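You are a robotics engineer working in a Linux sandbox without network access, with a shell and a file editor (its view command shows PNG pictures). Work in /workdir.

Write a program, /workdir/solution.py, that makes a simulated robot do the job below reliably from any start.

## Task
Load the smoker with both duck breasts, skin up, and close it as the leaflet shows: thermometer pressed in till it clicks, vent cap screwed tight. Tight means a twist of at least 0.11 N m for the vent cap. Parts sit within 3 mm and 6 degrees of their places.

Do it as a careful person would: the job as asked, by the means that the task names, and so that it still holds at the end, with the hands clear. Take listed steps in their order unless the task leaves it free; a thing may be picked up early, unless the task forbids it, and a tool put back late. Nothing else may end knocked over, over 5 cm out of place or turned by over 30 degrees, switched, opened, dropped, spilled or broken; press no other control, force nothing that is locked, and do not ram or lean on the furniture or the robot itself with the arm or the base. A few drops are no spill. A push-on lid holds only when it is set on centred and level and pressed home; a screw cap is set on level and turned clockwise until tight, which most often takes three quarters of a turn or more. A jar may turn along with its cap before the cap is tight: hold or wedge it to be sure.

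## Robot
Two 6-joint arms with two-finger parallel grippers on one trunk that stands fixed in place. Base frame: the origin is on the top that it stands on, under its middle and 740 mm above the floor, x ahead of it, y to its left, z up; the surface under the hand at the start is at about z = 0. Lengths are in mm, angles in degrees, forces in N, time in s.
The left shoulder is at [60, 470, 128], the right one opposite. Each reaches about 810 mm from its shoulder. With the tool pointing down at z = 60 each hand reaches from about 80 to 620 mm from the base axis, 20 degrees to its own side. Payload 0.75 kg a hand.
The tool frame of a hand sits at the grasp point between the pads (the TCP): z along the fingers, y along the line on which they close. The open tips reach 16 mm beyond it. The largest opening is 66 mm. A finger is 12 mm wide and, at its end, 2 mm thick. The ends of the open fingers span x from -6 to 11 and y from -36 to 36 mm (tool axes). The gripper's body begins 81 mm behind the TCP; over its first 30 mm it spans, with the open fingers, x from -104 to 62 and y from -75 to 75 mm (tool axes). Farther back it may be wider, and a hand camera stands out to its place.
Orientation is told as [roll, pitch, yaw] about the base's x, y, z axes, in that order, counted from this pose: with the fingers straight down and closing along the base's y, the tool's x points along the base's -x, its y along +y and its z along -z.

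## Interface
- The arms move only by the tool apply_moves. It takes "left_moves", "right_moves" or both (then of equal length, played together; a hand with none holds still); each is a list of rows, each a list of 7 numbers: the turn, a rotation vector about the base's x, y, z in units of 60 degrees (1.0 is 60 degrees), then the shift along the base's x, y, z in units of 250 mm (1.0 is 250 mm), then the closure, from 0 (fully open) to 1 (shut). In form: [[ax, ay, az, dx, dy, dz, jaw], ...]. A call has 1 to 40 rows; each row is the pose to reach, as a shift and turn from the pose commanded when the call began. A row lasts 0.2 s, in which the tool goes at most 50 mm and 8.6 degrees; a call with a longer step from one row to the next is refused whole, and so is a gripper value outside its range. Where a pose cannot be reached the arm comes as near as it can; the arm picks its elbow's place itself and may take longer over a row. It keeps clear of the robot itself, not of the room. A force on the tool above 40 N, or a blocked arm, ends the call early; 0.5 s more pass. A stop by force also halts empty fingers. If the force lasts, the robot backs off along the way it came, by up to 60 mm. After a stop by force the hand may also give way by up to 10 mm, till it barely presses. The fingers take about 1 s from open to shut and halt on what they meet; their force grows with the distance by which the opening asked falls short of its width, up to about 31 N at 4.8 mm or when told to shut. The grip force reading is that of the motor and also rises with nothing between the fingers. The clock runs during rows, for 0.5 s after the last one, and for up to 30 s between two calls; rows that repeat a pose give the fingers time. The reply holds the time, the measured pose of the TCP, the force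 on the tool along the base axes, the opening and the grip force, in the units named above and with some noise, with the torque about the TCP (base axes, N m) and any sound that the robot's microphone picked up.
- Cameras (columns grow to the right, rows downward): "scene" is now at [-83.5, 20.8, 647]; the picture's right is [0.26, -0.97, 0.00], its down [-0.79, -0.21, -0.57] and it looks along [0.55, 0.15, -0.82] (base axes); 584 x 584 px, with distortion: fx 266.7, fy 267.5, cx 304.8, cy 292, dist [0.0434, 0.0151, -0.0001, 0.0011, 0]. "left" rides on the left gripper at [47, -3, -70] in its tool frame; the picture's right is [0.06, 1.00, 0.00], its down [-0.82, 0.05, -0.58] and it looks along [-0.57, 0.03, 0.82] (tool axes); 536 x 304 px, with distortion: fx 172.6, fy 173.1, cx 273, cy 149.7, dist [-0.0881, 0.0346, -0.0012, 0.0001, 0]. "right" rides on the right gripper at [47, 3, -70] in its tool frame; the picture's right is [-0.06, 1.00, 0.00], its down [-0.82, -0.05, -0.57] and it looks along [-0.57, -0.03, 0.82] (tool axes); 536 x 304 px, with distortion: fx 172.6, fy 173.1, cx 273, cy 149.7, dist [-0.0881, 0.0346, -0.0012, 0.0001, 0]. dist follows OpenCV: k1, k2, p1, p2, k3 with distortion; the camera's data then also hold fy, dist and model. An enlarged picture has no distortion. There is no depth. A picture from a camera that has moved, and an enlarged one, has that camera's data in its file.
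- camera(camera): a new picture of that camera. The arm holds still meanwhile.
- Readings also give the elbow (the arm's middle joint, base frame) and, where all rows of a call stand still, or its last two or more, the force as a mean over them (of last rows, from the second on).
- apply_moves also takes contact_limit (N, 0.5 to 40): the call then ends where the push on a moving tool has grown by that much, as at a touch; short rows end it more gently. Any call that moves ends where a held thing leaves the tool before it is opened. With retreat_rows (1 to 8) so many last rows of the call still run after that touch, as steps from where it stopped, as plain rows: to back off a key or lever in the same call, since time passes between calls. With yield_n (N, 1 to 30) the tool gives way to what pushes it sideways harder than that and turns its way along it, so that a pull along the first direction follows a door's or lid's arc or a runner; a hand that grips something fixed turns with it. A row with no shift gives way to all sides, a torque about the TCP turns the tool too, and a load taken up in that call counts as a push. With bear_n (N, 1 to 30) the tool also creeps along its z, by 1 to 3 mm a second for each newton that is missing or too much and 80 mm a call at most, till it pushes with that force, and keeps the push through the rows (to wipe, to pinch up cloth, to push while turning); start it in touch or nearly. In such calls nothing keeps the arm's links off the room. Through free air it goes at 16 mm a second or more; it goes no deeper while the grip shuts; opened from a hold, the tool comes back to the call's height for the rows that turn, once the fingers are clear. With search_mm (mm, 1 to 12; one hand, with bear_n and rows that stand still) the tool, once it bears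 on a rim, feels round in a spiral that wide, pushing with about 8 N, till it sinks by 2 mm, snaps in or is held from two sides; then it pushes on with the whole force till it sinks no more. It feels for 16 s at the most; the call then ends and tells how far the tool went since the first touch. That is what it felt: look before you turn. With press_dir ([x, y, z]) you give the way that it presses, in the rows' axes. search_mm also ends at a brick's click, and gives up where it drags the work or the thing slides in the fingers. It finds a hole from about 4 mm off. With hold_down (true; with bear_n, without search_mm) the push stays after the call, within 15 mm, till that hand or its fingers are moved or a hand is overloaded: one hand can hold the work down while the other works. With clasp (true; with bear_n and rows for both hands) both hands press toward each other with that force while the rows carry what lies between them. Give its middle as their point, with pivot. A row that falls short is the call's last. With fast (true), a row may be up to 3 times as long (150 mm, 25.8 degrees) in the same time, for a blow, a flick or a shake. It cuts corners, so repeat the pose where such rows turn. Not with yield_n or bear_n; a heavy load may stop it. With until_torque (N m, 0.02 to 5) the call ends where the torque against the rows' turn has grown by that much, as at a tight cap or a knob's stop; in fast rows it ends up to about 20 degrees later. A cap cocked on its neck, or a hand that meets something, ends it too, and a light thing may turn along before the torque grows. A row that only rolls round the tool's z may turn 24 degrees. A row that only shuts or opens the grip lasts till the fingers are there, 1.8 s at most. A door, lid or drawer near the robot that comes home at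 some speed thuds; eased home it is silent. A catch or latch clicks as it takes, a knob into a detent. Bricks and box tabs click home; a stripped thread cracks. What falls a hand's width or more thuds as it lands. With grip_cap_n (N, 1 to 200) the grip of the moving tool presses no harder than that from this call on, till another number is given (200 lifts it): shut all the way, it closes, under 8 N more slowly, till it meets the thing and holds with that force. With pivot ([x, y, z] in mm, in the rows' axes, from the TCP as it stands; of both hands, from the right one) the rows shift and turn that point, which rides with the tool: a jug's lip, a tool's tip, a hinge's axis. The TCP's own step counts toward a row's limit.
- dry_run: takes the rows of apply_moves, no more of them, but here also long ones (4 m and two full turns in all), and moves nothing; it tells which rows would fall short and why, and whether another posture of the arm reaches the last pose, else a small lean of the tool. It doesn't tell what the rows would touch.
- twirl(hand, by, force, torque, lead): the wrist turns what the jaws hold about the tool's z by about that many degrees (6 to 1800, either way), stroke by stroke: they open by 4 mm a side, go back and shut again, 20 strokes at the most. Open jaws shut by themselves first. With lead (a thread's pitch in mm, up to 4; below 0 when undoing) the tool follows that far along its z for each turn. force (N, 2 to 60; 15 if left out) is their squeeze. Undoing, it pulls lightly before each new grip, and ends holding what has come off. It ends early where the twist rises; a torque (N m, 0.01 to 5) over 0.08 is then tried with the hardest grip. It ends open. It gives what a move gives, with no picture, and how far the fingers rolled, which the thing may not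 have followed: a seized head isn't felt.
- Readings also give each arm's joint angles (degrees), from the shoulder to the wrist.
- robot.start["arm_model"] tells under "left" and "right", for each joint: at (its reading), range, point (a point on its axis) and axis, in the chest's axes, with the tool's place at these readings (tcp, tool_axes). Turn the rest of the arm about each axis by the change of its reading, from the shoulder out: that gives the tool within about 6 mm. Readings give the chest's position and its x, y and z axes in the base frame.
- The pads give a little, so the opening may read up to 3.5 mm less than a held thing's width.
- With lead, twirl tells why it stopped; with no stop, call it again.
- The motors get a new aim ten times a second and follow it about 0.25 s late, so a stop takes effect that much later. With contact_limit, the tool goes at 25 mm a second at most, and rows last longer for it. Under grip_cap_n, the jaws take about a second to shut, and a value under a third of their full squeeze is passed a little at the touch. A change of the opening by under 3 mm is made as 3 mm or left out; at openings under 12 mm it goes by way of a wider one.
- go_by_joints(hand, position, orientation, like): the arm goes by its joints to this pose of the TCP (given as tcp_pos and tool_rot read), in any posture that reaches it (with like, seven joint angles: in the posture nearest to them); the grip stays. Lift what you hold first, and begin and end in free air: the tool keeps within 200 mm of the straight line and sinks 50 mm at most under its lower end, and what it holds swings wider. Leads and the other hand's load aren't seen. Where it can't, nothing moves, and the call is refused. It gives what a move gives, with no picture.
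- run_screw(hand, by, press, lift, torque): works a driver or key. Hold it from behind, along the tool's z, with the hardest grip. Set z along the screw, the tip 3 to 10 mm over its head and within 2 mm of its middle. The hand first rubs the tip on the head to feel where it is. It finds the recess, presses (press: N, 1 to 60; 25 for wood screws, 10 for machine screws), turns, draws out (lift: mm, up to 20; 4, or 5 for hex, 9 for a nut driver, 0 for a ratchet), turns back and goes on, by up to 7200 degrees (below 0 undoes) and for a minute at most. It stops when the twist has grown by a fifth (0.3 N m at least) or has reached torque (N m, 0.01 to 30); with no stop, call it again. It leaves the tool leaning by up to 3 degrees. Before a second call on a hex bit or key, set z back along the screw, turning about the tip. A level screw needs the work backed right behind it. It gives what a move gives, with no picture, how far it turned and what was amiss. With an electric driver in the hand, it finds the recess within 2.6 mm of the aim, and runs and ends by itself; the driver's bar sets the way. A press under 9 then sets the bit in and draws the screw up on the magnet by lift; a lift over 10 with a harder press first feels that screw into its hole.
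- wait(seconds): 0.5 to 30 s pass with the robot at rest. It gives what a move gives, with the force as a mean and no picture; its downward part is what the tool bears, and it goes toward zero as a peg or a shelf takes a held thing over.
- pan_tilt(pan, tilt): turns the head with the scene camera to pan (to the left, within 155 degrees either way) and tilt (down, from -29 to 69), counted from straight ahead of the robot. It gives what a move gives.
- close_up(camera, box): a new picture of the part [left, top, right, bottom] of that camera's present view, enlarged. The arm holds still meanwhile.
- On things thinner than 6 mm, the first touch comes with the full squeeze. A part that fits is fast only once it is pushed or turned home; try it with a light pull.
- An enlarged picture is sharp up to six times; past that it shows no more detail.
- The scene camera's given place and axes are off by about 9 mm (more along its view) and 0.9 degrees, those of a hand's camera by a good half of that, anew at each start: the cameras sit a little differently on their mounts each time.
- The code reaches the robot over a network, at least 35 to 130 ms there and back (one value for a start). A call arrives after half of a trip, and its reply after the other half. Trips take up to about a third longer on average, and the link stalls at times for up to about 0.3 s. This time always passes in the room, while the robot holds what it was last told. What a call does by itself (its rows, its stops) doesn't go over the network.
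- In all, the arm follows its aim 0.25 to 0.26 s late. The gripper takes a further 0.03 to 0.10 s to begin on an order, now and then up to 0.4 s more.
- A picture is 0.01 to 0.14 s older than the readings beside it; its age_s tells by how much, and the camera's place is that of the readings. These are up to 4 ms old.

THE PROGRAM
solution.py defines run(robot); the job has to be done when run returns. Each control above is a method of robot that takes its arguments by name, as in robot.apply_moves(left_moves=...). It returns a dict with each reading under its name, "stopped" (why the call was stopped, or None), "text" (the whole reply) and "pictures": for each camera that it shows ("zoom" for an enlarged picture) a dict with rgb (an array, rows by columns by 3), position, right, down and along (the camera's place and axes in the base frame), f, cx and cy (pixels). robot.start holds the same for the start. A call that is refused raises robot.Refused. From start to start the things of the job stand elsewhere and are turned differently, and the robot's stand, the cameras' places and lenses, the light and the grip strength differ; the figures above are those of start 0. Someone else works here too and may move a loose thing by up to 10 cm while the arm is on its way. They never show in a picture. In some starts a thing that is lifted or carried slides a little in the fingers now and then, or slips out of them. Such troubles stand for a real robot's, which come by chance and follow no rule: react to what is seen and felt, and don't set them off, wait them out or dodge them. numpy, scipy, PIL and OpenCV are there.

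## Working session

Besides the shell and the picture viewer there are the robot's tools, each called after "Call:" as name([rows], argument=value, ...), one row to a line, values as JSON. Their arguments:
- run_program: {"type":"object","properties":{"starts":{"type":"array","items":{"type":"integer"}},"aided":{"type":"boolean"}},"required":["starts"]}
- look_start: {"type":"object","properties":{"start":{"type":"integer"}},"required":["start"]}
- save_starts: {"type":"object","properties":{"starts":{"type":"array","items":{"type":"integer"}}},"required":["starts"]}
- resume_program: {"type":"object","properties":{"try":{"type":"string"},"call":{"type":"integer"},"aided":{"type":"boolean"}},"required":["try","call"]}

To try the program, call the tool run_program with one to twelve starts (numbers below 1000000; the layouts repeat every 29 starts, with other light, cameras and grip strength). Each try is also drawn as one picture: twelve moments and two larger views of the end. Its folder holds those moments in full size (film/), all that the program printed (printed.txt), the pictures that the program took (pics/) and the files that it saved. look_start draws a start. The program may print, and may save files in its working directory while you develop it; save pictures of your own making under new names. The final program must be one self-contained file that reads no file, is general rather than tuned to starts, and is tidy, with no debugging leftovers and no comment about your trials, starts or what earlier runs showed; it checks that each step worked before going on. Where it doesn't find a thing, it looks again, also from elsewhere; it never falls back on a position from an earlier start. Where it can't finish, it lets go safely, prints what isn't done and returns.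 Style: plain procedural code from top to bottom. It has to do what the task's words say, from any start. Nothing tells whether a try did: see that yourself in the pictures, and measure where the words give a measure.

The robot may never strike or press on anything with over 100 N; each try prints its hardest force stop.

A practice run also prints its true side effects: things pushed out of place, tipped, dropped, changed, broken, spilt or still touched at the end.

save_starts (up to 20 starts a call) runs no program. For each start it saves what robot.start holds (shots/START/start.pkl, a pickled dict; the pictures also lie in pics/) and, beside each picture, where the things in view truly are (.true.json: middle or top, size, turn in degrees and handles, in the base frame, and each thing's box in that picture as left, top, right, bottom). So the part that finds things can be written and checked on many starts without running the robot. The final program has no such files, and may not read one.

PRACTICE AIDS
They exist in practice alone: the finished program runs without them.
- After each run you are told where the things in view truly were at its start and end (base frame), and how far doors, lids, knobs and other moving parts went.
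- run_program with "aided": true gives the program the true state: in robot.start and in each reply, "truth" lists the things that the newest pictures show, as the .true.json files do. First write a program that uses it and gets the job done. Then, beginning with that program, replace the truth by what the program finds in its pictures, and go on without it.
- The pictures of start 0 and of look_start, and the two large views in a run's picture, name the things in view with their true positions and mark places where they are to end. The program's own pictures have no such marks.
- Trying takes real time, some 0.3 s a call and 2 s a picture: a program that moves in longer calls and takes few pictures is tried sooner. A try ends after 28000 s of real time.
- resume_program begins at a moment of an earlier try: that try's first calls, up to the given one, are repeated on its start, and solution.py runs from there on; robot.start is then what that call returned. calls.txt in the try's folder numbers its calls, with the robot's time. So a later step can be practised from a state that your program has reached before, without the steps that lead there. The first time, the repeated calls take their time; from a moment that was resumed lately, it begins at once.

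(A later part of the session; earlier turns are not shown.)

```bash
cd /workdir/dev; cat src/40_fit.py src/45_find.py
```

```text
# ---------------------------------------------------------------- fitting edges to pictures

FAR = 1e4


def project(picture, points):
    return points[..., :2] / np.maximum(points[..., 2:], 1) * picture['f'] + [picture['cx'], picture['cy']]


def gradients(picture):
    if 'gradients' not in picture:
        image = cv2.GaussianBlur(np.log(picture['rgb'].astype(np.float32) + 20), (0, 0), 0.9)
        picture['gradients'] = cv2.Sobel(image, -1, 1, 0, scale=1 / 8), cv2.Sobel(image, -1, 0, 1, scale=1 / 8)
    return picture['gradients']


def robot_mask(picture, camera, covers=()):
    """For each pixel, from which depth on the robot or these clouds of points fill it."""
    mask, lumps = np.full(picture['rgb'].shape[:2], FAR, np.float32), list(covers)
    view = inv(where(camera + ' camera'))
    for hand in HANDS:
        tool = where(hand)
        width = state['reply'][hand + '_width']
        lumps += [carry(tool, finger) for finger in fingers(width) + fingers(width, CARRIAGE)]
        if hand != camera:
            elbow, wrist, _ = links(hand, state['q'][hand])
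            bones = SHOULDER[hand] * [1, 1, 0], SHOULDER[hand], elbow[:3, 3], wrist[:3, 3], carry(tool, np.array([0, 0, -130]))
            lumps += [carry(tool, corners(solid)) for solid in GRIPPER]
            lumps += [np.vstack([a + BALL * r, b + BALL * r]) for a, b, r in zip(bones, bones[1:], (70, 45, 48, 48))]
    for points in sorted((carry(view, lump) for lump in lumps), key=lambda points: -points[:, 2].min()):
        ahead = points[points[:, 2] > 5]
        if len(ahead) > 2:
            cv2.fillConvexPoly(mask, cv2.convexHull(np.clip(project(picture, ahead), -2e4, 2e4).astype(np.int32)), points[:, 2].min())
    return cv2.erode(mask, np.ones((7, 7), np.uint8))


def edge_candidates(picture, pixels, normals, reach):
    """The strongest edges across each sample: their offsets in pixels and their weights."""
    steps = np.arange(-reach - 1, reach + 2)
    tangents = normals[:, ::-1] * [1, -1]
    gx = gy = 0
    for side in (-2, 0, 2):
        grid = ((pixels + side * tangents)[:, None] + steps[:, None] * normals[:, None]).astype(np.float32)
        gx, gy = (g + cv2.remap(image, grid, None, cv2.INTER_LINEAR) / 3 for g, image in zip((gx, gy), gradients(picture)))
    across, along = (norm(gx * v[:, :1, None] + gy * v[:, 1:, None], axis=2) / 1.73 for v in (normals, tangents))
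    a, b, c = across[:, :-2], across[:, 1:-1], across[:, 2:]
    strength = np.where((b > a) & (b >= c), np.maximum(b - 2 * along[:, 1:-1], 0), 0)
    offsets = steps[1:-1] + np.clip(0.5 * (a - c) / np.minimum(a - 2 * b + c, -1e-9), -0.5, 0.5)
    best = np.argsort(-strength, 1)[:, :8]
    strength = np.take_along_axis(strength, best, 1)
    return np.take_along_axis(offsets, best, 1), strength ** 2 / (strength ** 2 + 0.015 ** 2)


def guesses(slopes, offsets, weights, blur, start, count=600):
    """Likely pose changes, each grown from a few edges drawn at random."""
    random, rows = state['random'], np.arange(count)
    mean, cover = np.tile(-start, (count, 1)), np.tile(np.eye(6), (count, 1, 1))
    odds = weights.max(1) + 1e-6
    for _ in range(10):
        i = random.choice(len(slopes), count, p=odds / odds.sum())
        gain = np.einsum('hab,hb->ha', cover, slopes[i])
        variance = (gain * slopes[i]).sum(1) + blur ** 2
        miss = offsets[i] - (slopes[i] * mean).sum(1, keepdims=True)
        merit = np.log(weights[i] + 1e-9) - 0.5 * miss ** 2 / variance[:, None] + random.gumbel(size=miss.shape)
        k = merit.argmax(1)
        trust = (merit[rows, k] > -3.5) / variance
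        mean += gain * (miss[rows, k] * trust)[:, None]
        cover -= gain[:, :, None] * gain[:, None] * trust[:, None, None]
    some = slice(None, None, max(1, len(slopes) // 150))
    miss = offsets[some] - (mean @ slopes[some].T)[:, :, None]
    support = (weights[some] * np.exp(-0.5 * (miss / (1.5 * blur)) ** 2)).max(2).sum(1) * some.step
    return list(mean[np.argsort(((mean + start) ** 2).sum(1) - support)[:12]])


def polish(slopes, offsets, weights, blur, start, change):
    rows = np.arange(len(slopes))
    for _ in range(6):
        miss = offsets - (slopes @ change)[:, None]
        match = weights * np.exp(-0.5 * (miss / blur) ** 2)
        k = match.argmax(1)
        support = match[rows, k]
        pull = slopes.T * support / (2 * blur) ** 2
        precision = pull @ slopes + np.eye(6)
        change = change + np.linalg.solve(precision, pull @ miss[rows, k] - change - start)
    return support.sum() - ((change + start) ** 2).sum(), change, support, precision


def samples(picture, edges, solids, screens, T):
    """The edge samples of a thing at T (camera frame) that the picture shows: points, pixels and normals."""
    eye = inv(T)[:3, 3]
    points, along = outline(edges, eye)
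    seen = carry(T, points)
    pixels = project(picture, seen)
    size = np.array(picture['rgb'].shape[1::-1])
    ok = (seen[:, 2] > 20) & (pixels > 3).all(1) & (pixels < size - 4).all(1) & ~hidden(solids, eye, points)
    for other_solids, other in screens:
        ok &= ~hidden(other_solids, inv(other)[:3, 3], carry(inv(other), seen))
    if 'mask' in picture:
        ok[ok] = picture['mask'][pixels[ok, 1].astype(int), pixels[ok, 0].astype(int)] > seen[ok, 2]
    tangents = unit(project(picture, carry(T, points[ok] + 0.2 * along[ok])) - pixels[ok])
    return points[ok], pixels[ok], tangents[:, ::-1] * [-1, 1]


def fit(views, T, root, solids=(), screens=(), rounds=((True, 2.5), (True, 1.6), (False, 1.2), (False, 0.9))):
    """Fit a thing near T to views (picture, edges). Gives its change, that one's precision and each sample's support."""
    total, precision, support = np.zeros(6), np.eye(6), np.zeros(0)
    for wide, blur in rounds:
        now = T @ twist(root @ total)
        found = []
        for picture, edges in views:
            points, pixels, normals = samples(picture, edges, solids, screens, now)
            if len(points) >= 8:
                moved = [project(picture, carry(T @ twist(root @ (total + step)), points)) for step in np.eye(6) * 0.02]
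                slopes = ((np.array(moved) - pixels) * normals).sum(2).T / 0.02
                grain = np.hypot(1, 0.22 * picture['f'] / carry(now, points)[:, 2:])
                reach = int(min(60, 2.5 * norm(slopes, axis=1).mean() * wide + 5 * grain.mean()))
                offsets, weights = edge_candidates(picture, pixels, normals, reach)
                found.append((slopes / grain, offsets / grain, weights))
        if not found:
            return np.zeros(6), np.eye(6), np.zeros(0)
        data = [np.vstack(column) for column in zip(*found)]
        trials = [np.zeros(6)] + (guesses(*data, blur, total) if wide else [])
        _, change, support, precision = max((polish(*data, blur, total, trial) for trial in trials), key=lambda result: result[0])
        total = total + change
    return total, precision, support


def snap(camera, box=None):
    """A new picture without distortion, of the whole view or a part of it."""
    height, width = state['lens'][camera]['rgb'].shape[:2]
    box = np.clip(box if box is not None else [0, 0, width, height], 0, [width, height] * 2)
    picture = dict(state['robot'].close_up(camera=camera, box=[int(v) for v in box])['pictures']['zoom'])
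    if camera == 'scene':
        state['head'] = camera_pose(picture)
    return picture


def snap_around(camera, points, margin):
    """A picture that is enlarged round these points."""
    lens = state['lens'][camera]
    size = np.array(lens['rgb'].shape[1::-1])
    seen = carry(inv(where(camera + ' camera')), (points[:, None] + BALL * margin).reshape(-1, 3))
    pixels = np.clip(project(lens, seen), 0, size)
    low, high = pixels.min(0), pixels.max(0)
    half = size / 2 * np.clip(((high - low) / size).max(), 1 / 6, 1)
    middle = np.clip((low + high) / 2, half, size - half)
    return snap(camera, np.r_[middle - half, middle + half])


def screens_for(name, viewer):
    """The other parts, which may hide this one. Held ones count as larger, since their places are less sure."""
    view = inv(where(viewer))
    return [(grown(SOLIDS[kind_of(other)], 2.5 * bool(holder(other))), view @ where(other)) for other in state['poses'] if other != name]


def measure(picture, camera, name):
    """Fit a part to a picture and believe the result if its edges are there. Gives None if it is out of sight."""
    viewer, kind = camera + ' camera', kind_of(name)
    if 'mask' not in picture:
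        picture['mask'] = robot_mask(picture, camera)
    T, slope = relation(viewer, name)
    root = np.linalg.cholesky(slope @ state['cover'] @ slope.T + np.diag(FIT_NOISE ** 2))
    change, precision, support = fit([(picture, EDGES[kind])], T, root, SOLIDS[kind], screens_for(name, viewer))
    tight = norm(root[:2]) < 2.5
    if len(support) < 10:
        return None
    if support.mean() < (0.35 if norm(change) < 1.3 and tight else 0.42) + 4 / len(support) or norm(change) > 5.5:
        return False if len(support) >= 30 else None
    learn(slope, root, change, precision)
    return True


def look(camera, *names):
    """Look at parts with a camera, and tell for each whether it is about where it was expected."""
    picture = snap_around(camera, np.vstack([carry(where(name), EDGES[kind_of(name)][::4, :3]) for name in names]), 18)
    answers = []
    for name in names:
        seen = measure(picture, camera, name)
        if seen is False:
            cover = state['cover'].copy()
            loosen(name, [4, 0.3, 4, 1, 9, 3] if holder(name) else [5, 5, 0, 0, 0, 3] if name == 'pan' else [5, 5, 3, 3, 3, 4])
            seen = measure(picture, camera, name)
            if not (seen or holder(name)):
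                state['cover'] = cover
        answers.append(seen)
    return answers


def measure_fingers(hand, views):
    T, slope = relation(hand + ' camera', hand)
    root = np.linalg.cholesky(slope @ state['cover'] @ slope.T + np.diag(FIT_NOISE ** 2) / 4)
    change, precision, support = fit(views, T, root, rounds=((True, 4), (True, 2.5), (True, 1.5), (False, 1.2), (False, 0.9)))
    if support.mean() < 0.6:
        return False
    learn(slope, root, change, precision)
    return True


# ---------------------------------------------------------------- finding parts

CELL = 2.0
GRID = np.stack(np.meshgrid(np.arange(-40, 720, CELL), np.arange(-720, 800, CELL), indexing='ij'), -1)
BOARD = 9.0
ROBOT_PARTS = [(True, 0, 0, 50, 50, 0, 700, 0), *[(True, 50, y, r, r, 0, top, 0) for y in (-470, 470) for r, top in ((110, 180), (95, 280))]]
# Per kind: the height and the outline of its rim, the step of the search in yaw, its colour and that one's weight.
RIMS = {'pan': (93, frame(119, 81.5, 0), 3, 'grey', 0.1), 'lid': (10, frame(120, 82.5, 0), 3, 'green', 1.0),
        'tray': (12, frame(112, 74.3, 0), 3, 'grey', 0.1), 'rack': (24, EDGES['rack'][:128], 3, 'grey', 0.0),
        'duck': (14, oval(27.5, 0, 64, b=61, power=2.3), 9, 'light', 0.6), 'cup': (15, oval(26.7, 0), 180, 'grey', 0.1),
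        'puck': (19, oval(23.4, 0), 180, 'yellow', 0.6), 'cap': (16, oval(15.8, 0), 180, 'yellow', 0.6),
        'thermometer': (30, oval(22, 0), 180, 'white', 1.0), 'holder': (34, oval(13, 0), 180, 'light', 0.5)}
# Per kind: a colour, the points of the part that show it, how much of it is enough, and its weight.
MARKS = {'lid': ('red', oval(6.5, 17, 8, GROMMET), 0.7, 0.25), 'cup': ('grey', oval(14, 5, 12), 0.7, 0.25),
         'puck': ('yellow', oval(16, 9.5, 24), 0.45, 0.45), 'cap': ('yellow', oval(12.5, 10, 16), 0.4, 0.45),
         'thermometer': ('steel', np.vstack([line((0, 0, 3), (0, 0, 35), 6), oval(14, 45, 12)]), 0.7, 0.35)}
LEANS = {'cup': 14, 'puck': 18, 'cap': 26}
SMALL = ('duck1', 'duck2', *ROUND)
FALLEN_SLACK = np.array([9.0, 9.0, 12.0, 7.0, 7.0, 4.0])


def survey():
    """Enlarged pictures of the whole table from the head."""
    lens = state['lens']['scene']
    ends = np.array([(x, y, z) for x, z in ((-10, 0), (620, 70)) for y in (-680, 780)])
    pixels = np.clip(project(lens, carry(inv(where('scene camera')), ends)), 0, lens['rgb'].shape[1::-1])
    size = 0.75 * lens['f']
    starts = [np.linspace(low, high - size, int((high - low) / (0.85 * size)) + 1) for low, high in zip(pixels.min(0), pixels.max(0))]
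    return [snap('scene', [x, y, x + size, y + size]) for y in starts[1] for x in starts[0]]


def shade(image, colour):
    """How much of a colour there is in log colours."""
    r, g, b = np.moveaxis(image, -1, 0)
    ramps = {'grey': (0.25 - np.ptp(image, axis=-1)) / 0.15, 'green': (g - np.maximum(r, b) - 0.1) / 0.12,
             'yellow': (np.minimum(r, g) - b - 0.26) / 0.2, 'blue': (b - np.maximum(r, g) - 0.1) / 0.1, 'red': (r - g - 0.3) / 0.3}
    ramps['steel'] = np.minimum(ramps['grey'], (g - 4.3) / 0.4)
    return np.clip(ramps[colour], 0, 1) if colour in ramps else g if colour == 'light' else image.min(-1)


def mosaic(pictures, camera, seen, covers=()):
    """The pictures' log colours at a grid of points (camera frame), and where neither the robot nor the covers are in the way."""
    total, weight = np.zeros(seen.shape, np.float32), np.zeros(seen.shape[:2], np.float32)
    for picture in pictures:
        mask = robot_mask(picture, camera, covers)
        x, y = cv2.split(project(picture, seen).astype(np.float32))
        share = np.clip(np.minimum(np.minimum(x, mask.shape[1] - 1 - x), np.minimum(y, mask.shape[0] - 1 - y)), 0, 40)
        share *= (seen[..., 2] > 40) & (cv2.remap(mask, x, y, cv2.INTER_NEAREST) == FAR)
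        image = cv2.remap(np.log(cv2.blur(picture['rgb'], (3, 3)).astype(np.float32) + 20), x, y, cv2.INTER_LINEAR)
        both = (share > 0) & (weight > 0)
        if both.sum() > 100:
            image += np.median(total[both] / weight[both, None] - image[both], 0)
        total += image * share[..., None]
        weight += share
    return total / np.maximum(weight, 1e-6)[..., None], weight > 0


def plan_view(pictures, camera, z, covers=()):
    """The pictures laid on the level z, and where they show neither the robot, the towel nor the covers."""
    seen = carry(inv(where(camera + ' camera')), np.dstack([GRID, np.full(GRID.shape[:2], z)]))
    image, known = mosaic(pictures, camera, seen, covers)
    towel = cv2.morphologyEx((shade(image, 'blue') > 0.5).astype(np.uint8), cv2.MORPH_OPEN, np.ones((3, 3), np.uint8))
    return image, known & (cv2.morphologyEx(towel, cv2.MORPH_CLOSE, np.ones((9, 9), np.uint8)) == 0)


def edge_field(image, known, former=None):
    """The edges' directions as doubled angles, each as long as its edge is clear. Those of a former image are left out."""
    def slopes_of(layers):
        return cv2.Sobel(layers, -1, 0, 1, scale=1 / 8) + 1j * cv2.Sobel(layers, -1, 1, 0, scale=1 / 8)

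    slopes = slopes_of(image)
    field = (slopes ** 2).mean(2) * cv2.erode(known.astype(np.uint8), np.ones((3, 3), np.uint8))
    if former is not None:
        field *= norm(slopes_of(image - former), axis=2) > 0.55 * norm(slopes, axis=2)
    return (np.dstack([field.real, field.imag]) / (abs(field) + 0.035 ** 2)[..., None]).astype(np.float32)


def peaks(scores, grid, spacing):
    """The five highest scores that are this far apart: (score, place, index)."""
    found = []
    for _ in range(5):
        i = np.unravel_index(scores.argmax(), scores.shape)
        found.append((scores[i], grid[i], i))
        scores[norm(grid - grid[i], axis=2) < spacing] = -9
    return found


def sweep(kind, image, known):
    """The likeliest places of a kind's rim in a plan view: (score, x and y, yaw)."""
    _, rim, yaw_step, colour, emphasis = RIMS[kind]
    hue = shade(image, colour)
    layers = np.dstack([edge_field(image, known), np.where(known, hue, np.median(hue[known]))]).astype(np.float32)
    stride = 2 if yaw_step < 180 else 1
    layers, grid = cv2.GaussianBlur(layers, (0, 0), 0.6 * stride)[::stride, ::stride], GRID[::stride, ::stride]
    half = int((norm(rim[:, :2], axis=1).max() + 16) / CELL / stride)
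    layers = cv2.copyMakeBorder(layers, *[half] * 4, cv2.BORDER_REPLICATE)
    best, yaws = np.full(grid.shape[:2], -9.0), np.zeros(grid.shape[:2])
    for yaw in range(0, 180, yaw_step):
        cells = np.round(carry(turn(z=yaw), rim[:, :3])[:, :2] / CELL / stride).astype(np.int32) + half
        across = -(carry(turn(z=yaw), rim[:, 3:6]) @ [1, 1j, 0]) ** 2
        stencil = np.zeros((2 * half + 1, 2 * half + 1, 3), np.float32)
        np.add.at(stencil, tuple(cells.T), np.c_[across.real, across.imag, 0 * across.real] / len(rim))
        inside = cv2.fillConvexPoly(np.zeros(stencil.shape[:2], np.uint8), cv2.convexHull(cells[:, ::-1].copy()), 1)
        around = cv2.dilate(inside, np.ones((3, 3), np.uint8), iterations=6 // stride) - inside
        depth = cv2.distanceTransform(inside, cv2.DIST_L2, 3)
        stencil[..., 2] = emphasis * (depth / depth.sum() - around / around.sum())
        score = cv2.matchTemplate(layers, stencil, cv2.TM_CCORR)
        best, yaws = np.maximum(best, score), np.where(score > best, yaw, yaws)
    best[distance(ROBOT_PARTS, np.c_[grid.reshape(-1, 2), np.ones(best.size)]).reshape(best.shape) < 5] = -9
    return [(score, place, yaws[i]) for score, place, i in peaks(best, grid, 25)]


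def attitudes(kind, yaw):
    """The ways in which a part may lie on a level top, with its rim's middle on the z axis: (pose, that middle's height)."""
    middle = 44.4 if kind == 'thermometer' else RIMS[kind][0]
    ways = [(turn(z=yaw + flip), middle) for flip in (0, 180)[:1 + (kind == 'lid')]]
    if kind in LEANS:
        ways += [(turn(z=azimuth) @ turn(y=LEANS[kind]), middle) for azimuth in range(0, 360, 72)]
    if kind == 'thermometer':
        ways += [(turn(y=180), 5.3)] + [(turn(z=azimuth) @ turn(y=61), 21.8) for azimuth in range(0, 360, 30)]
    return [(way @ shift(z=-middle), height) for way, height in ways]


def slack(kind):
    """How little is known of a part's pose where it was first seen."""
    lean = {'pan': 0.15, 'lid': 2.5, 'tray': 2, 'rack': 2, 'duck': 4, 'holder': 0.5}.get(kind, 7)
    return np.array([5, 5, 4, lean, lean, 4 * (RIMS[kind][2] < 180) + 0.1])


def off_centre(picture, point):
    """By how many pixels a point (camera frame) lies outside a picture."""
    half = np.array(picture['rgb'].shape[1::-1]) / 2
    return (abs(project(picture, point) - half) - half).max()


def tint(colour, marks, pictures, screens, T):
    """How much of a colour the pictures show at some points of a part at T (camera frame)."""
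    picture = min(pictures, key=lambda picture: off_centre(picture, carry(T, marks[:, :3].mean(0))))
    columns, rows = samples(picture, marks, (), screens, T)[1].round().astype(int).T
    return shade(np.log(picture['rgb'][rows, columns] + 20.0), colour).mean() if len(rows) else 0.35


def flipped(kind, T):
    return T @ shift(*2 * middle_of(kind)) @ turn(y=180)


def best_pose(name, pictures, camera, starts, spread):
    """Fit a part from each of these starts (bonus, pose). Gives the best fit's worth and pose."""
    kind, view, results = kind_of(name), inv(where(camera + ' camera')), [(-np.inf, 0.0, None)]
    screens = screens_for(name, camera + ' camera')
    twins = [centre(other) for other in state['poses'] if other != name and kind_of(other) == kind]
    for picture in pictures:
        picture['mask'] = robot_mask(picture, camera)
    for bonus, T in starts:
        nearest = sorted(pictures, key=lambda picture: off_centre(picture, carry(view @ T, middle_of(kind))))
        change, _, support = fit([(picture, EDGES[kind]) for picture in nearest[:4 if RIMS[kind][2] < 9 else 1]], view @ T, np.diag(spread),
                                 SOLIDS[kind], screens, ((True, 2.2), (True, 1.5), (False, 1.0)))
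        worth = (support.sum() - 0.5 * change @ change) / (len(support) + 12) - 0.08 * (T[2, 2] < 0.99)
        T = T @ twist(spread * change)
        if kind in MARKS:
            colour, marks, enough, weight = MARKS[kind]
            worth -= weight * max(1 - tint(colour, marks, pictures, screens, view @ T) / enough, 0)
        if kind == 'duck' and (tint('red', oval(8, 12, 12, b=35), pictures, screens, view @ T) > 0.55) == (T[2, 2] > 0):
            T = flipped(kind, T)
        if all(norm(along_sight(camera, carry(T, middle_of(kind)), twin[2]) - twin) > 15 for twin in twins):
            results.append((worth + bonus, worth, T))
    return max(results, key=lambda result: result[0])[1:]


def covers_for(names, camera):
    """Clouds of points on these known things, which are not to be mistaken for others."""
    eye = where(camera + ' camera')
    clouds = [carry(where(name), outline(EDGES[kind_of(name)], (inv(where(name)) @ eye)[:3, 3])[0]) for name in names if name in state['poses']]
    fixtures = [state['fixtures'][name] for name in names if name in state['fixtures']]
    return clouds + [carry(T, np.vstack([corners(solid) for solid in solids])) for solids, T in fixtures]


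def along_sight(camera, point, z):
    """The point at the height z that a camera sees in line with this one."""
    eye = where(camera + ' camera')[:3, 3]
    return eye + (point - eye) * (z - eye[2]) / (point[2] - eye[2])


def detect(name, pictures, camera, covered, level=BOARD / 2, middle=(0, 0), radius=2000):
    """The worth and the pose of the best match for a part that stands on a level top, in pictures from one place."""
    kind = kind_of(name)
    z = RIMS[kind][0] + level
    image, known = plan_view(pictures, camera, z, covers_for([other for other in covered if other != name], camera))
    known &= norm(GRID - middle[:2], axis=2) < radius
    places = sweep(kind, image, known) if known.sum() > 200 else []
    starts = [(0.3 * score, shift(*along_sight(camera, np.r_[place, z], level + height)) @ way)
              for score, place, yaw in places if score > 0.6 * places[0][0] for way, height in attitudes(kind, yaw)]
    return best_pose(name, pictures, camera, starts, slack(kind) + [0, 0, 0, 1, 1, 0])


def facing(direction):
    """The least turn that takes the z axis to this direction."""
    x, y, z = direction
    return turn(*unit(np.array([-y, x, 0])) * np.degrees(np.arctan2(np.hypot(x, y), z)))


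def tumbles(kind):
    """All the turns that a part may have after a fall."""
    step, steepest = (20, 90 if kind == 'puck' else 180) if kind in ROUND else (11, 45)
    leans = [turn(tilt * np.cos(azimuth), tilt * np.sin(azimuth)) for tilt in range(0, steepest + 1, step)
             for azimuth in np.linspace(0, 2 * np.pi, int(360 * np.sin(np.radians(tilt)) / step) + 1, endpoint=False)]
    return [lean @ turn(z=yaw) for lean in leans for yaw in np.arange(0, 180, 180 if kind in ROUND else 650 / size_of(kind))]


def hunt(name, pictures, camera, point, radius, former=None):
    """The worth and the pose of the best match for a part that fell near a point, however it lies."""
    kind, eye = kind_of(name), where(camera + ' camera')
    ray, cell = carry(inv(eye), point), 1 + size_of(kind) / 45
    view, half = eye @ facing(ray), int((radius + size_of(kind)) / cell)
    steps = np.arange(-2 * half, 2 * half + 1) * cell / 2
    seen = carry(facing(ray), np.dstack([*np.meshgrid(steps, steps), np.full((len(steps), len(steps)), norm(ray))]))
    covers = covers_for([other for other in SMALL if other != name and other not in state['fitted']], camera)
    field = edge_field(*mosaic(pictures, camera, seen, covers), former and mosaic(former, camera, seen)[0])
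    field = cv2.GaussianBlur(field, (0, 0), 1.3)[::2, ::2]
    lens, matches = dict(rgb=field, f=norm(ray) / cell, cx=half, cy=half), []
    for way, level in itertools.product(tumbles(kind), (0, 32, 64, 96) if off_pan(point) < radius else (0, 32)):
        way = way @ shift(*-middle_of(kind))
        height = level + BOARD / 2 - carry(way, EDGES[kind][:, :3])[:, 2].min()
        T = inv(view) @ shift(*along_sight(camera, point, height)) @ way
        _, pixels, normals = samples(lens, EDGES[kind][::1 + len(EDGES[kind]) // 200], SOLIDS[kind], (), T)
        if len(pixels) > 10 and height < 150:
            cells, across = np.round(pixels).astype(int), (normals @ [1j, 1]) ** 2
            corner = cells.min(0)
            stencil = np.zeros((*np.ptp(cells, axis=0)[::-1] + 1, 2), np.float32)
            np.add.at(stencil, tuple((cells - corner).T[::-1]), np.c_[across.real, across.imag])
            _, score, _, place = cv2.minMaxLoc(cv2.matchTemplate(field, stencil, cv2.TM_CCORR))
            T = view @ facing(np.r_[place - corner, lens['f']]) @ T
            middle = carry(T, middle_of(kind))
            matches.append((score / (len(pixels) + 20), shift(*along_sight(camera, middle, height) - middle) @ T))
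    starts = []
    for score, T in sorted(matches, key=lambda match: -match[0]):
        if len(starts) < 12 and all(sum(apart(T, other)) > 25 for _, other in starts):
            starts.append((score, T))
    starts += [(score, T @ turn(z=180)) for score, T in starts if kind == 'lid']
    return best_pose(name, pictures, camera, starts, FALLEN_SLACK)


def changed_places(pictures, former):
    """The places at which the table differs most from the former pictures."""
    (image, known), (old, was_known) = (plan_view(views, 'scene', 20) for views in (pictures, former))
    known = cv2.erode((known & was_known & (GRID[..., 0] < 620)).astype(np.uint8), np.ones((15, 15), np.uint8))
    change = (image - old) * known[..., None]
    change = norm(cv2.blur(change, (3, 3)) - cv2.blur(np.clip(change, -0.12, 0.12), (101, 101)), axis=2) * known
    return [np.r_[place, 20] for share, place, _ in peaks(cv2.blur(np.float32(change > 0.22), (13, 13)), GRID, 55) if share > 0.3]


def map_table(pictures):
    """Note where the table is seen and where it is bare, and the leaflet, which leans back from its foot."""
    image, known = plan_view(pictures, 'scene', 0)
    warmth = cv2.blur(image[..., 0] - image[..., 1], (3, 3))
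    state['seen'], state['bare'] = known, known & (warmth > 0.5 * np.median(warmth[known & (GRID[..., 0] < 200)]))
    image, known = plan_view(pictures, 'scene', 0, covers_for(['pan'], 'scene'))
    white, far = shade(image, 'white') * (shade(image, 'grey') > 0), known & (GRID[..., 0] > 580)
    _, labels = cv2.connectedComponents((known & (white > np.percentile(white[far], 90) - 0.25)).astype(np.uint8))
    cells = GRID[labels == np.bincount(labels[far & (labels > 0)]).argmax()]
    foot = np.percentile(cells[:, 0], 1)
    ends = np.percentile(cells[cells[:, 0] < foot + 40, 1], [0, 100])
    steps = [block(45, max(np.ptp(ends) / 2, 210) + 5, z, z + 92, x=40 + z / 3) for z in (0, 92, 184)]
    state['fixtures']['leaflet'] = steps, shift(foot, ends.mean())
```

```bash
cd /workdir/dev; cat src/50_move.py src/60_plan.py
```

```text
# ---------------------------------------------------------------- moving
# A joint rests short of its command by its sag and, against its last motion, by its friction.

STIFFNESS = np.array([60.0, 165.0, 420.0, 40.0, 115.0, 10.0])
SAG = np.array([0, -1.08, -0.42, -0.5, -0.25, 0])
FRICTION = np.array([0.2, 0.56, 0.48, 0.2, 0.28, 0.22])
SMALLEST_STEP = np.array([0.05, 0.06, 0.06, 0.1, 0.1, 0.1])


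def anchor(hand, T):
    """Go to a pose nearby by the joints, after which the commanded pose is known exactly."""
    R = T @ DOWN
    angles = np.degrees([np.arctan2(R[2, 1], R[2, 2]), np.arcsin(-R[2, 0]), np.arctan2(R[1, 0], R[0, 0])])
    note_reply(state['robot'].go_by_joints(hand=hand, position=T[:3, 3].tolist(), orientation=angles.tolist(),
                                           like=state['reply'][hand + '_joint angles']))
    state['drive'][hand].update(command=joints(hand, T), sense=np.zeros(6), bias=np.zeros(6))


def note_reply(reply):
    state['reply'] = reply
    state['heard'] += [sound for sound in ('click', 'snap', 'crack') if sound in reply['text'].partition('heard:')[2].partition('\n')[0]]
    for hand in HANDS:
        note_joints(hand, joints(hand, read_pose(reply, hand)))


def levers(hand, q, point=(0, 0, 0)):
    """How a point of the tool moves with each joint, in m per radian."""
    points = [carry(links(hand, q + change)[2], np.array(point, float)) for change in np.eye(7, 6, -1) * 0.1]
    return (np.array(points[1:]) - points[0]) / 1000 / np.radians(0.1)


def give(hand, q, force, point=(0, 0, 0)):
    """By how much the command has to lead the joints for the tool to push with this force."""
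    return np.degrees(levers(hand, q, point) @ force / STIFFNESS)


def lag(hand, q, sense):
    elbow, wrist, tool = links(hand, q)
    outward = np.array([np.cos(np.radians(q[0])), np.sin(np.radians(q[0])), 0]) / 300
    e, w, t = ((T[:3, 3] - SHOULDER[hand]) @ outward for T in (elbow, wrist, tool))
    weight = np.cross(tool[:3, 2], [0, 0, -1])
    loads = np.array([0, 0.425 * e + 0.4 * w + 0.225 * t, 0.67 * w + 0.375 * t - 1.04 * e, weight @ wrist[:3, 2], weight @ wrist[:3, 1], 0])
    drive = state['drive'][hand]
    rest = SAG * loads + sense * (FRICTION + [0, 0.48, 0, 0, 0, 0] * abs(loads)) * drive['rub'] + drive['bias']
    return rest + (give(hand, q, [0, 0, drive['weight']]) if drive['weight'] else 0)


def send(hand, aims, step=40.0, **options):
    """Command these joint angles in turn, in rows of at most so many mm. Tells whether all rows were played.

    A stretched arm goes slowly, since its motors' torques read as large forces.
    """
    drive, rows = state['drive'][hand], []
    for a, b in zip([drive['command']] + aims, aims):
        pace = max((min(a[2], b[2]) - ELBOW_BEND) ** 2 / 450, 0.8)
        for count in itertools.count(int(abs(b - a)[1:3].max() / pace) + 1):
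            between = [a + (b - a) * i / count for i in range(count + 1)]
            tools = [links(hand, q)[2] for q in between]
            if all((np.array(apart(A, B)) <= [step, 8.2]).all() for A, B in zip(tools, tools[1:])):
                break
        rows += between[1:]
    while rows:
        origin, moves = links(hand, drive['command'])[2], []
        while rows and len(moves) < 40 and apart(origin, links(hand, rows[0])[2])[1] < 160:
            drive['command'] = rows.pop(0)
            T = links(hand, drive['command'])[2]
            moves.append(np.r_[untwist(T @ inv(origin))[3:] / 60, (T - origin)[:3, 3] / 250, drive['jaw']].tolist())
        note_reply(state['robot'].apply_moves(**{hand + '_moves': moves}, **options))
        if state['reply']['stopped']:
            drive.update(command=state['q'][hand].copy(), sense=np.zeros(6), bias=np.zeros(6))
            drive['emptied'] |= 'left the tool' in state['reply']['stopped']
            return False
        if 'out of reach' in state['reply']['text']:
            drive['command'] = state['q'][hand] + lag(hand, state['q'][hand], drive['sense'])
            return False
    return True


def reading_for(hand, T):
    """The joint readings at which the tool is truly at T."""
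    q = joints(hand, shift(*-state['errors'][SLOT[hand]][17:]) @ T)
    return q - joint_errors(hand, q, state['errors'])


def move(hand, path, step=40.0, free=True, **options):
    """Take the tool through these true poses. In free air the joints' lag is learnt on the way."""
    drive, begun = state['drive'][hand], state['q'][hand]
    aims, last, aim, sense = [], begun, drive['command'], drive['sense']
    drive['bias'] *= np.exp(-abs(reading_for(hand, path[-1]) - begun).max() / 60)
    for T in path:
        q = reading_for(hand, T)
        going = abs(q - last) > SMALLEST_STEP
        turning = going & (np.sign(q - last) != sense)
        sense = np.where(going, np.sign(q - last), sense)
        lead = lag(hand, q, sense)
        if len(path) > 1 and not aims and turning.any():
            aims.append(np.where(turning, last + lead, aim))
        aim, last = np.where(going, q + lead, aim), np.where(going, q, last)
        aims.append(aim)
    drive['sense'] = sense
    done = send(hand, aims, step, **options)
    if done and free:
        miss = np.clip(last - state['q'][hand], -0.5, 0.5) * (last != begun)
        drive['bias'] = np.clip(drive['bias'] + 0.35 * miss, -0.8, 0.8)
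        drive['rub'] = np.clip(drive['rub'] + 0.06 * miss * sense / FRICTION, 0.7, 1.4)
    return done


def straight(A, B, spacing=12.0):
    """Poses along the straight way from A to B."""
    change = untwist(inv(A) @ B)
    count = int(max(norm(change[:3]) / spacing, norm(change[3:]) / 6)) + 1
    return [A @ twist(change * i / count) for i in range(1, count + 1)]


def glide(hand, T, **options):
    return move(hand, straight(where(hand), T), **options)


def align(hand, T, near, level=0.8, point=(0, 0, 0)):
    """Bring a point of the tool (tool frame) to its place at the pose T, sparing the coarse wrist joints."""
    point = np.array(point, float)
    for _ in range(7):
        now = where(hand)
        miss = carry(T, point) - carry(now, point)
        turned = apart(now, T)[1] > level
        if not turned and norm(miss * [1, 1, 0.5]) < near:
            return True
        q = joints(hand, now)
        q[:3] += np.degrees(np.linalg.solve(levers(hand, q, point)[:3].T, miss / 1000))
        if not glide(hand, T if turned or norm(miss) > 5 else links(hand, q)[2]):
            return False
    return norm((carry(T, point) - carry(where(hand), point)) * [1, 1, 0.5]) < 2 * near


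def set_jaw(hand, width, **options):
    drive = state['drive'][hand]
    drive['jaw'] = float(np.clip(1 - width / 66, 0, 1))
    send(hand, [drive['command']] * 2, **options)
    return state['reply'][hand + '_width']


# ---------------------------------------------------------------- planning

BULK = {**SOLIDS, 'rack': [block(3, 22, 46, 56), block(101.5, 65.5, 0, 25.5)]}
# Per kind: the height of the fingertips on the part, its width there and the squeeze.
GRIPS = {'cup': (7.5, 56, 20), 'puck': (11.2, 46.8, 20), 'tray': (6, 17.8, 200), 'rack': (36, 11.4, 200), 'duck': (5, 53, 6),
         'lid': (14, 37, 200), 'cap': (4, 31.6, 20), 'thermometer': (37, 44, 200)}
GRIPS_FROM_BELOW = {'cup': (10, 56, 20), 'duck': (17, 53, 6), 'cap': (11, 31.6, 20), 'thermometer': (24, 4.9, 200)}
WEIGHTS = {'cup': 0.8, 'puck': 0.2, 'tray': 4, 'rack': 2, 'duck': 2, 'lid': 4, 'cap': 0.3, 'thermometer': 0.5}
SEATS = {'cup': ('pan', 0, 4), 'puck': ('pan', 0, 9.2), 'tray': ('pan', 0, 30.4), 'rack': ('pan', 0, 33.8), 'duck': ('pan', 50, 62),
         'lid': ('pan', 0, 87.5), 'cap': ('lid', VENT, 15.5), 'thermometer': ('lid', GROMMET, -15.5)}
LIES_ON = {'rack': 'tray', 'duck': 'rack'}
# A breast's outline is skewed against its length.
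DUCK_SKEW = 1.8


def gripper_cloud(width):
    """Points on the gripper, each with the room that it needs."""
    points = []
    for solid in GRIPPER:
        ends = corners(solid)
        points += [line(a, b, int(norm(a - b) / 14) + 1)[:, :3] for a, b in itertools.combinations(ends, 2) if (a != b).sum() == 1] + [ends]
    for finger in fingers(width):
        points += [line(finger[i], finger[j], 7)[:, :3] for i, j in ((2, 4), (3, 5), (4, 6), (5, 7), (0, 8), (1, 9), (6, 10))] + [finger]
    points = np.vstack(points)
    return np.c_[points, np.interp(points[:, 2], [-80, -30, 8], [7, 3, 0])]


def clearance(hand, cloud, poses, ignored=(), extra=()):
    """The room that a cloud of points on a hand has to spare at each of these poses."""
    points = np.vstack([carry(T, cloud[:, :3]) for T in poses])
    least = np.minimum(points[:, 2], distance(ROBOT_PARTS, points))
    things = [(BULK[kind_of(name)], where(name)) for name in state['poses'] if name not in ignored]
    for other in HANDS:
        if other != hand and load_of(other):
            jaws = [block(12, 6, -60, 16, y=side * (state['reply'][other + '_width'] / 2 + 6)) for side in (1, -1)]
            things.append((GRIPPER + jaws, where(other)))
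    for solids, T in [*things, *state['fixtures'].values(), *extra]:
        least = np.minimum(least, distance(solids, carry(inv(T), points)))
    return (least.reshape(len(poses), -1) - cloud[:, 3]).min(1)


def strain(hand, T, weight=0.0, reserve=3):
    """A cost for the arm's posture at T under a load; endless where it can't be taken with this much in reserve."""
    span = norm(wrist_of(hand, T))
    if not 170 < span < 600 - 2 * reserve:
        return np.inf
    q = joints(hand, T) - state['errors'][SLOT[hand][:6]]
    spare = np.minimum(q - [-143, -103, 12, -123, 9, -169], [143, 70, 175, 123, 125, 169] - q)
    stretch = max(span - 560, 0) / 18
    overload = max(norm((T[:3, 3] - SHOULDER[hand])[:2]) - 740 + 42 * weight, 0) / 8 if weight > 1 else 0
    return np.inf if spare.min() < reserve else (np.maximum(18 - spare, 0) ** 2).sum() / 100 + stretch ** 2 + overload ** 2 + abs(q[5]) / 200


def grasp_pose(kind, azimuth, lean, roll=0.0, slide=0.0, from_below=False):
    """The tool's pose in the part's frame. The rack's round handle goes deep between the pads."""
    T = turn(z=azimuth) @ turn(x=roll) @ turn(y=lean) @ DOWN @ shift(0 if kind == 'cap' else -2, 0, -1 if kind == 'rack' else -10)
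    tips = -GRIPS_FROM_BELOW[kind][0] if from_below else GRIPS[kind][0]
    height = tips + 15.3 if kind == 'rack' else tips + 0.3 * abs(roll) - carry(T, FINGER[:2])[:, 2].min()
    return turn(x=180 * from_below) @ shift(0, slide, height) @ T


def grasps(kind, from_below=False, awkward=False):
    """The ways to take a part, each with a cost. Awkward ones are from the side or off the middle."""
    azimuths = (-90, 90) if kind in ('duck', 'rack') else range(0, 360, 15)
    steepest = 88 if awkward and kind in ROUND else 48
    rolls = range(-30, 31, 10) if kind == 'rack' else (0, -8, 8) if awkward and kind == 'duck' else (0,)
    slides = range(-28, 29, 14) if awkward and kind == 'duck' else (0,)
    best_slide = 14 * (from_below and kind == 'duck')
    return [(grasp_pose(kind, azimuth, lean, roll, slide, from_below), (np.hypot(lean, roll) / 18) ** 2 + (abs(slide) - best_slide) ** 2 / 40)
            for azimuth, lean, roll, slide in itertools.product(azimuths, range(-steepest, steepest + 1, 8), rolls, slides)]


def tipped(kind, grasp):
    """A part's pose against its resting one, where the hand is too slanted to lay it flat and lets it tip over."""
    excess = tilt_of(grasp @ DOWN) - 45
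    if kind not in LEANS or not 5 < excess < 60:
        return np.eye(4)
    T = turn(*excess * unit(np.cross([0, 0, 1], grasp[:3, 2])))
    return shift(z=-carry(T, EDGES[kind][:, :3])[:, 2].min()) @ T


def is_from_below(kind, grasp):
    return kind in GRIPS_FROM_BELOW and grasp[2, 2] > 0.3


def grip_of(name, grasp):
    """The width of a part in a grasp, the squeeze, and how far the jaws open to take it and to leave it."""
    kind = kind_of(name)
    _, width, squeeze = (GRIPS_FROM_BELOW if is_from_below(kind, grasp) else GRIPS)[kind]
    if kind == 'duck':
        return width, squeeze, 66 if holder(name) or off_pan(where(name)[:3, 3]) > 0 else 61, 57.5
    return width, squeeze, min(width + 24, 66), width + 10


def seats(name, share=0.5):
    """The poses, in the frame of the part that carries it, at which a part is in its place.

    The rack and the breasts follow the part that they lie on by this share of its offset.
    """
    kind, base = kind_of(name), np.eye(4)
    _, x, z = SEATS[kind]
    sides, skew = [x], 0
    if kind == 'duck':
        taken = [(inv(where('pan')) @ where(other))[0, 3] for other in state['fitted'] if kind_of(other) == 'duck' and other != name]
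        sides, skew = [side for side in (x, -x) if all(side * other < 0 for other in taken)], DUCK_SKEW
    if LIES_ON.get(kind) in state['fitted']:
        T = inv(where('pan')) @ where(LIES_ON[kind])
        base = shift(*share * T[:2, 3]) @ turn(z=share * ((yaw_of(T) + 90) % 180 - 90))
    return [base @ shift(side, 0, z) @ turn(z=yaw + skew) for side in sides for yaw in range(0, 360, 15 if kind in ROUND else 180)]


def off_pan(points):
    """How far the nearest of some points is from the pan, as seen from above."""
    return distance([block(120, 82.5, -1e4, 1e4)], carry(inv(where('pan')), np.atleast_2d(points))).min()


def pan_wall(T):
    """The pan's thin wall, filled in on the side on which the tool at T is not."""
    return [block(147, 110, 0, 92.8, 29.6) if off_pan(T[:3, 3]) < 0 else block(119.8, 82.3, 0, 92.8)], where('pan')


def hover_height(name, T):
    """How far a part has to be lifted from the pose T to pass over the pan."""
    top, least = {'cap': (112, 30), 'thermometer': (112, 50)}.get(name, (94, 30))
    points = np.vstack([carry(T, EDGES[kind_of(name)][::4, :3]), T[:3, 3]])
    lowest = points[:, 2].min()
    return max(top + 8 - lowest, 20) if off_pan(points) < 3 and lowest < top + 50 else least


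def blame(hand, T):
    """A cost for a pose of a hand that is like one at which it has failed."""
    return sum(6 for other, pose in state['failures'] if other == hand and (np.array(apart(pose, T)) < [25, 20]).all())


def best_way(name, source, hands, choices, targets, known, may_tip=False):
    """The cheapest free way (cost, hand, grasp, target's number) to put a part at one of the targets.

    The part is taken at the pose source; without one it is in the hand already. What was worked out is kept in known.
    """
    kind, ways, held = kind_of(name), [], source is None
    lift, hovers = 0 if held else hover_height(name, source), [hover_height(name, target) for target, _ in targets]
    for hand, (grasp, effort) in itertools.product(hands, choices):
        if not held:
            T = source @ grasp
            effort += max(strain(hand, pose, WEIGHTS[kind]) for pose in (T, shift(z=lift) @ T, T @ shift(z=-45)))
            effort += (tilt_of(T @ DOWN) / 30) ** 2 + blame(hand, T)
        release = tipped(kind, grasp) @ grasp if may_tip else grasp
        for number, (target, extra) in enumerate(targets if effort < np.inf else ()):
            T = target @ release
            key = hand, (np.round(T, 1) + 0.0).tobytes()
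            if key not in known:
                known[key] = max(strain(hand, shift(z=z) @ T, WEIGHTS[kind], 0 if held else 3) for z in (0, hovers[number])) + blame(hand, T)
            if known[key] + extra < np.inf:
                ways.append((effort + known[key] + extra, hand, grasp, number, T))
    wide, narrow = (gripper_cloud(width) for width in grip_of(name, choices[0][0])[2:])
    for cost, hand, grasp, number, T in sorted(ways, key=lambda way: way[0]):
        checks = [(narrow, [shift(z=z) @ T for z in (0, 15, 30, 50)], [])]
        if not held:
            T = source @ grasp
            lifted = [shift(z=30) @ T] if source[2, 3] < 150 else []
            checks.insert(0, (wide, [T @ shift(z=-z) for z in (0, 20, 45)] + lifted, [(BULK[kind], source)]))
        for cloud, poses, extra in checks:
            key = hand, (np.round(poses[0], 1) + 0.0).tobytes(), len(extra)
            if key not in known:
                known[key] = clearance(hand, cloud, poses, [name], extra + [pan_wall(poses[0])]).min()
            if known[key] < (-2 if held else -0.5) - 0.6 * min(state['setbacks'], 5):
                break
        else:
            return cost, hand, grasp, number
    return np.inf, None, None, None


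def seat_targets(name):
    """The part's seats in the base frame. The lid's cost what its cap and its thermometer will."""
    targets = []
    for seat in seats(name):
        T, cost = where(SEATS[kind_of(name)][0]) @ seat, 0
        if name == 'lid':
            cost = min(strain(hand, T @ shift(VENT, 0, 30) @ turn(z=azimuth) @ DOWN) for hand in HANDS for azimuth in range(0, 360, 90))
            cost += carry(T, np.array([VENT, 0, 0]))[0] / 200
        targets.append((T, cost))
    return targets


def cells_of(points):
    return tuple(np.clip((points[:, :2] - GRID[0, 0]) / CELL, 0, np.array(GRID.shape[:2]) - 1).astype(int).T)


def resting_places(name, inverted):
    """Free places on the table, those between the hands first: for each, the poses in which a part can lie there."""
    kind = kind_of(name)
    lying = shift(z=21.8) @ turn(y=61) @ shift(z=-44.4) if kind == 'thermometer' else np.eye(4)
    lying = shift(z=max(solid[6] for solid in SOLIDS[kind])) @ turn(x=180) if inverted else lying
    yaws = (0,) if kind in ('cup', 'puck', 'cap') else range(0, 360 if kind in ('lid', 'thermometer') else 180, 30)
    body = carry(lying, EDGES[kind][::5, :3])
    body[:, :2] += unit(body[:, :2]) * (abs(EDGES[kind][:, 6]).max() + 10)
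    for x, y in sorted(itertools.product(range(110, 500, 30), range(-420, 421, 30)), key=lambda place: 0.6 * place[0] + abs(place[1])):
        poses = []
        for T in (shift(x, y) @ turn(z=yaw) for yaw in yaws):
            points = carry(T, body)
            bare = state['bare'][cells_of(points)].mean() > 0.95
            if bare or (kind in ('lid', 'tray', 'rack') and state['seen'][cells_of(points)].all()):
                if clearance(holder(name), np.c_[points[:, :2], np.full((len(points), 2), [14.1, 0])], [np.eye(4)], [name]) > 14:
                    poses.append(shift(z=0 if bare else BOARD) @ T @ lying)
        if poses:
            yield poses


def meeting_places():
    """Poses in the air at which a hand offers a part's top to the other."""
    for x, z in ((260, 260), (300, 310), (220, 220)):
        yield [shift(x, 0, z) @ turn(z=azimuth) @ turn(y=tilt) for azimuth in (-90, 90) for tilt in (80, 95)]


def plan(name, aside=False, taker=None):
    """The next leg of a part's way: (hand, grasp, goal, pose). The goal is its 'seat', the 'table' or the other 'hand'."""
    kind, targets, held, known = kind_of(name), seat_targets(name), holder(name) and not taker, {}
    inverted = is_from_below(kind, state['poses'][name]) if held else kind in GRIPS_FROM_BELOW and tilt_of(where(name)) > 125
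    meeting = inverted and not aside
    source, hands = (None, [holder(name)]) if held else (where(name), [taker] if taker else HANDS)
    choices = [(inv(state['poses'][name]), 0)] if held else grasps(kind, inverted, state['setbacks'] > 0)
    cost, hand, grasp, number = (np.inf,) * 4 if inverted or aside else best_way(name, source, hands, choices, targets, known)
    best = cost, (hand, grasp, 'seat', seats(name)[number]) if cost < np.inf else None
    for count, poses in enumerate(meeting_places() if meeting else resting_places(name, inverted)):
        if best[0] < 12 + 4 * count or count > 40:
            break
        stops = []
        for T in poses:
            takers = [HANDS[int(T[1, 2] < 0)]] if meeting else HANDS
            onward = min(best_way(name, T, takers, grasps(kind), targets, known)[0], 50 if aside or meeting else np.inf)
            stops += [(shift(z=drop) @ T @ turn(z=spin), onward + 6 + drop) for spin in range(0, 360, 15 if kind in ROUND else 360)
                      for drop in (0, 6)[:1 + bool(held and aside)] if onward < np.inf]
        cost, hand, grasp, number = best_way(name, source, hands, choices, stops, known, may_tip=True)
        if cost < best[0]:
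            best = cost, (hand, grasp, 'hand' if meeting else 'table', stops[number][0] @ tipped(kind, grasp))
    return best[1]


def within_reach(hand, T, span=596.0):
    """T, drawn toward the shoulder as far as the arm needs it."""
    wrist = wrist_of(hand, T)
    radius = norm(wrist[:2])
    allowed = np.clip(radius, 120, np.sqrt(max(span ** 2 - wrist[2] ** 2, 120 ** 2)))
    return shift(*wrist[:2] * (allowed / radius - 1)) @ T


def travel(hand, goal):
    """Take the tool, with what it holds, to a pose in free air by a way that touches nothing."""
    start, goal, held = where(hand), within_reach(hand, goal), load_of(hand)
    cloud = gripper_cloud(state['reply'][hand + '_width'])[::2]
    for name in held:
        points = carry(inv(start) @ where(name), EDGES[kind_of(name)][::3, :3])
        cloud = np.vstack([cloud, np.c_[points, np.zeros(len(points))]])
    at_ends, routes = clearance(hand, cloud, [start, goal], held), []
    for height, bow in itertools.product((0, 130, 160, 190, 230, 290), (0, 0.5, 1)):
        A, B = (within_reach(hand, shift(z=max(height - T[2, 3], 0)) @ T, max(norm(wrist_of(hand, T)), 565)) for T in (start, goal))
        qa, qb = joints(hand, A), joints(hand, B)
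        count = int(max(apart(A, B)[0] / 32, abs(qb - qa).max() / 6)) + 2
        route = straight(start, A, 25) if apart(start, A)[0] > 1 else []
        for s in np.arange(1, count + 1) / count:
            s = s - np.sin(2 * np.pi * s) / 16
            T = links(hand, qa + (qb - qa) * s)[2]
            T[:3, 3] = (A + (B - A) * s)[:3, 3]
            T[0, 3] += bow * np.sin(np.pi * s) * (320 - T[0, 3])
            route.append(within_reach(hand, T, max(norm(wrist_of(hand, A)), norm(wrist_of(hand, B)), 565)))
        route += straight(B, goal, 25) if apart(B, goal)[0] > 1 else []
        needed = [min(15, *(at_ends - 2 + [0.15 * apart(T, end)[0] for end in (start, goal)])) for T in route]
        routes.append((np.maximum(needed - clearance(hand, cloud, route, held), 0).sum(), route))
        if routes[-1][0] == 0:
            break
    return move(hand, min(routes, key=lambda entry: entry[0])[1], step=48)


def park(hand):
    """Send an empty hand to its waiting place."""
    if not load_of(hand) and apart(where(hand), WAITING[hand])[0] > 50:
        travel(hand, WAITING[hand])
        anchor(hand, WAITING[hand])


def make_room(hand):
    park(HANDS[hand == 'left'])
```

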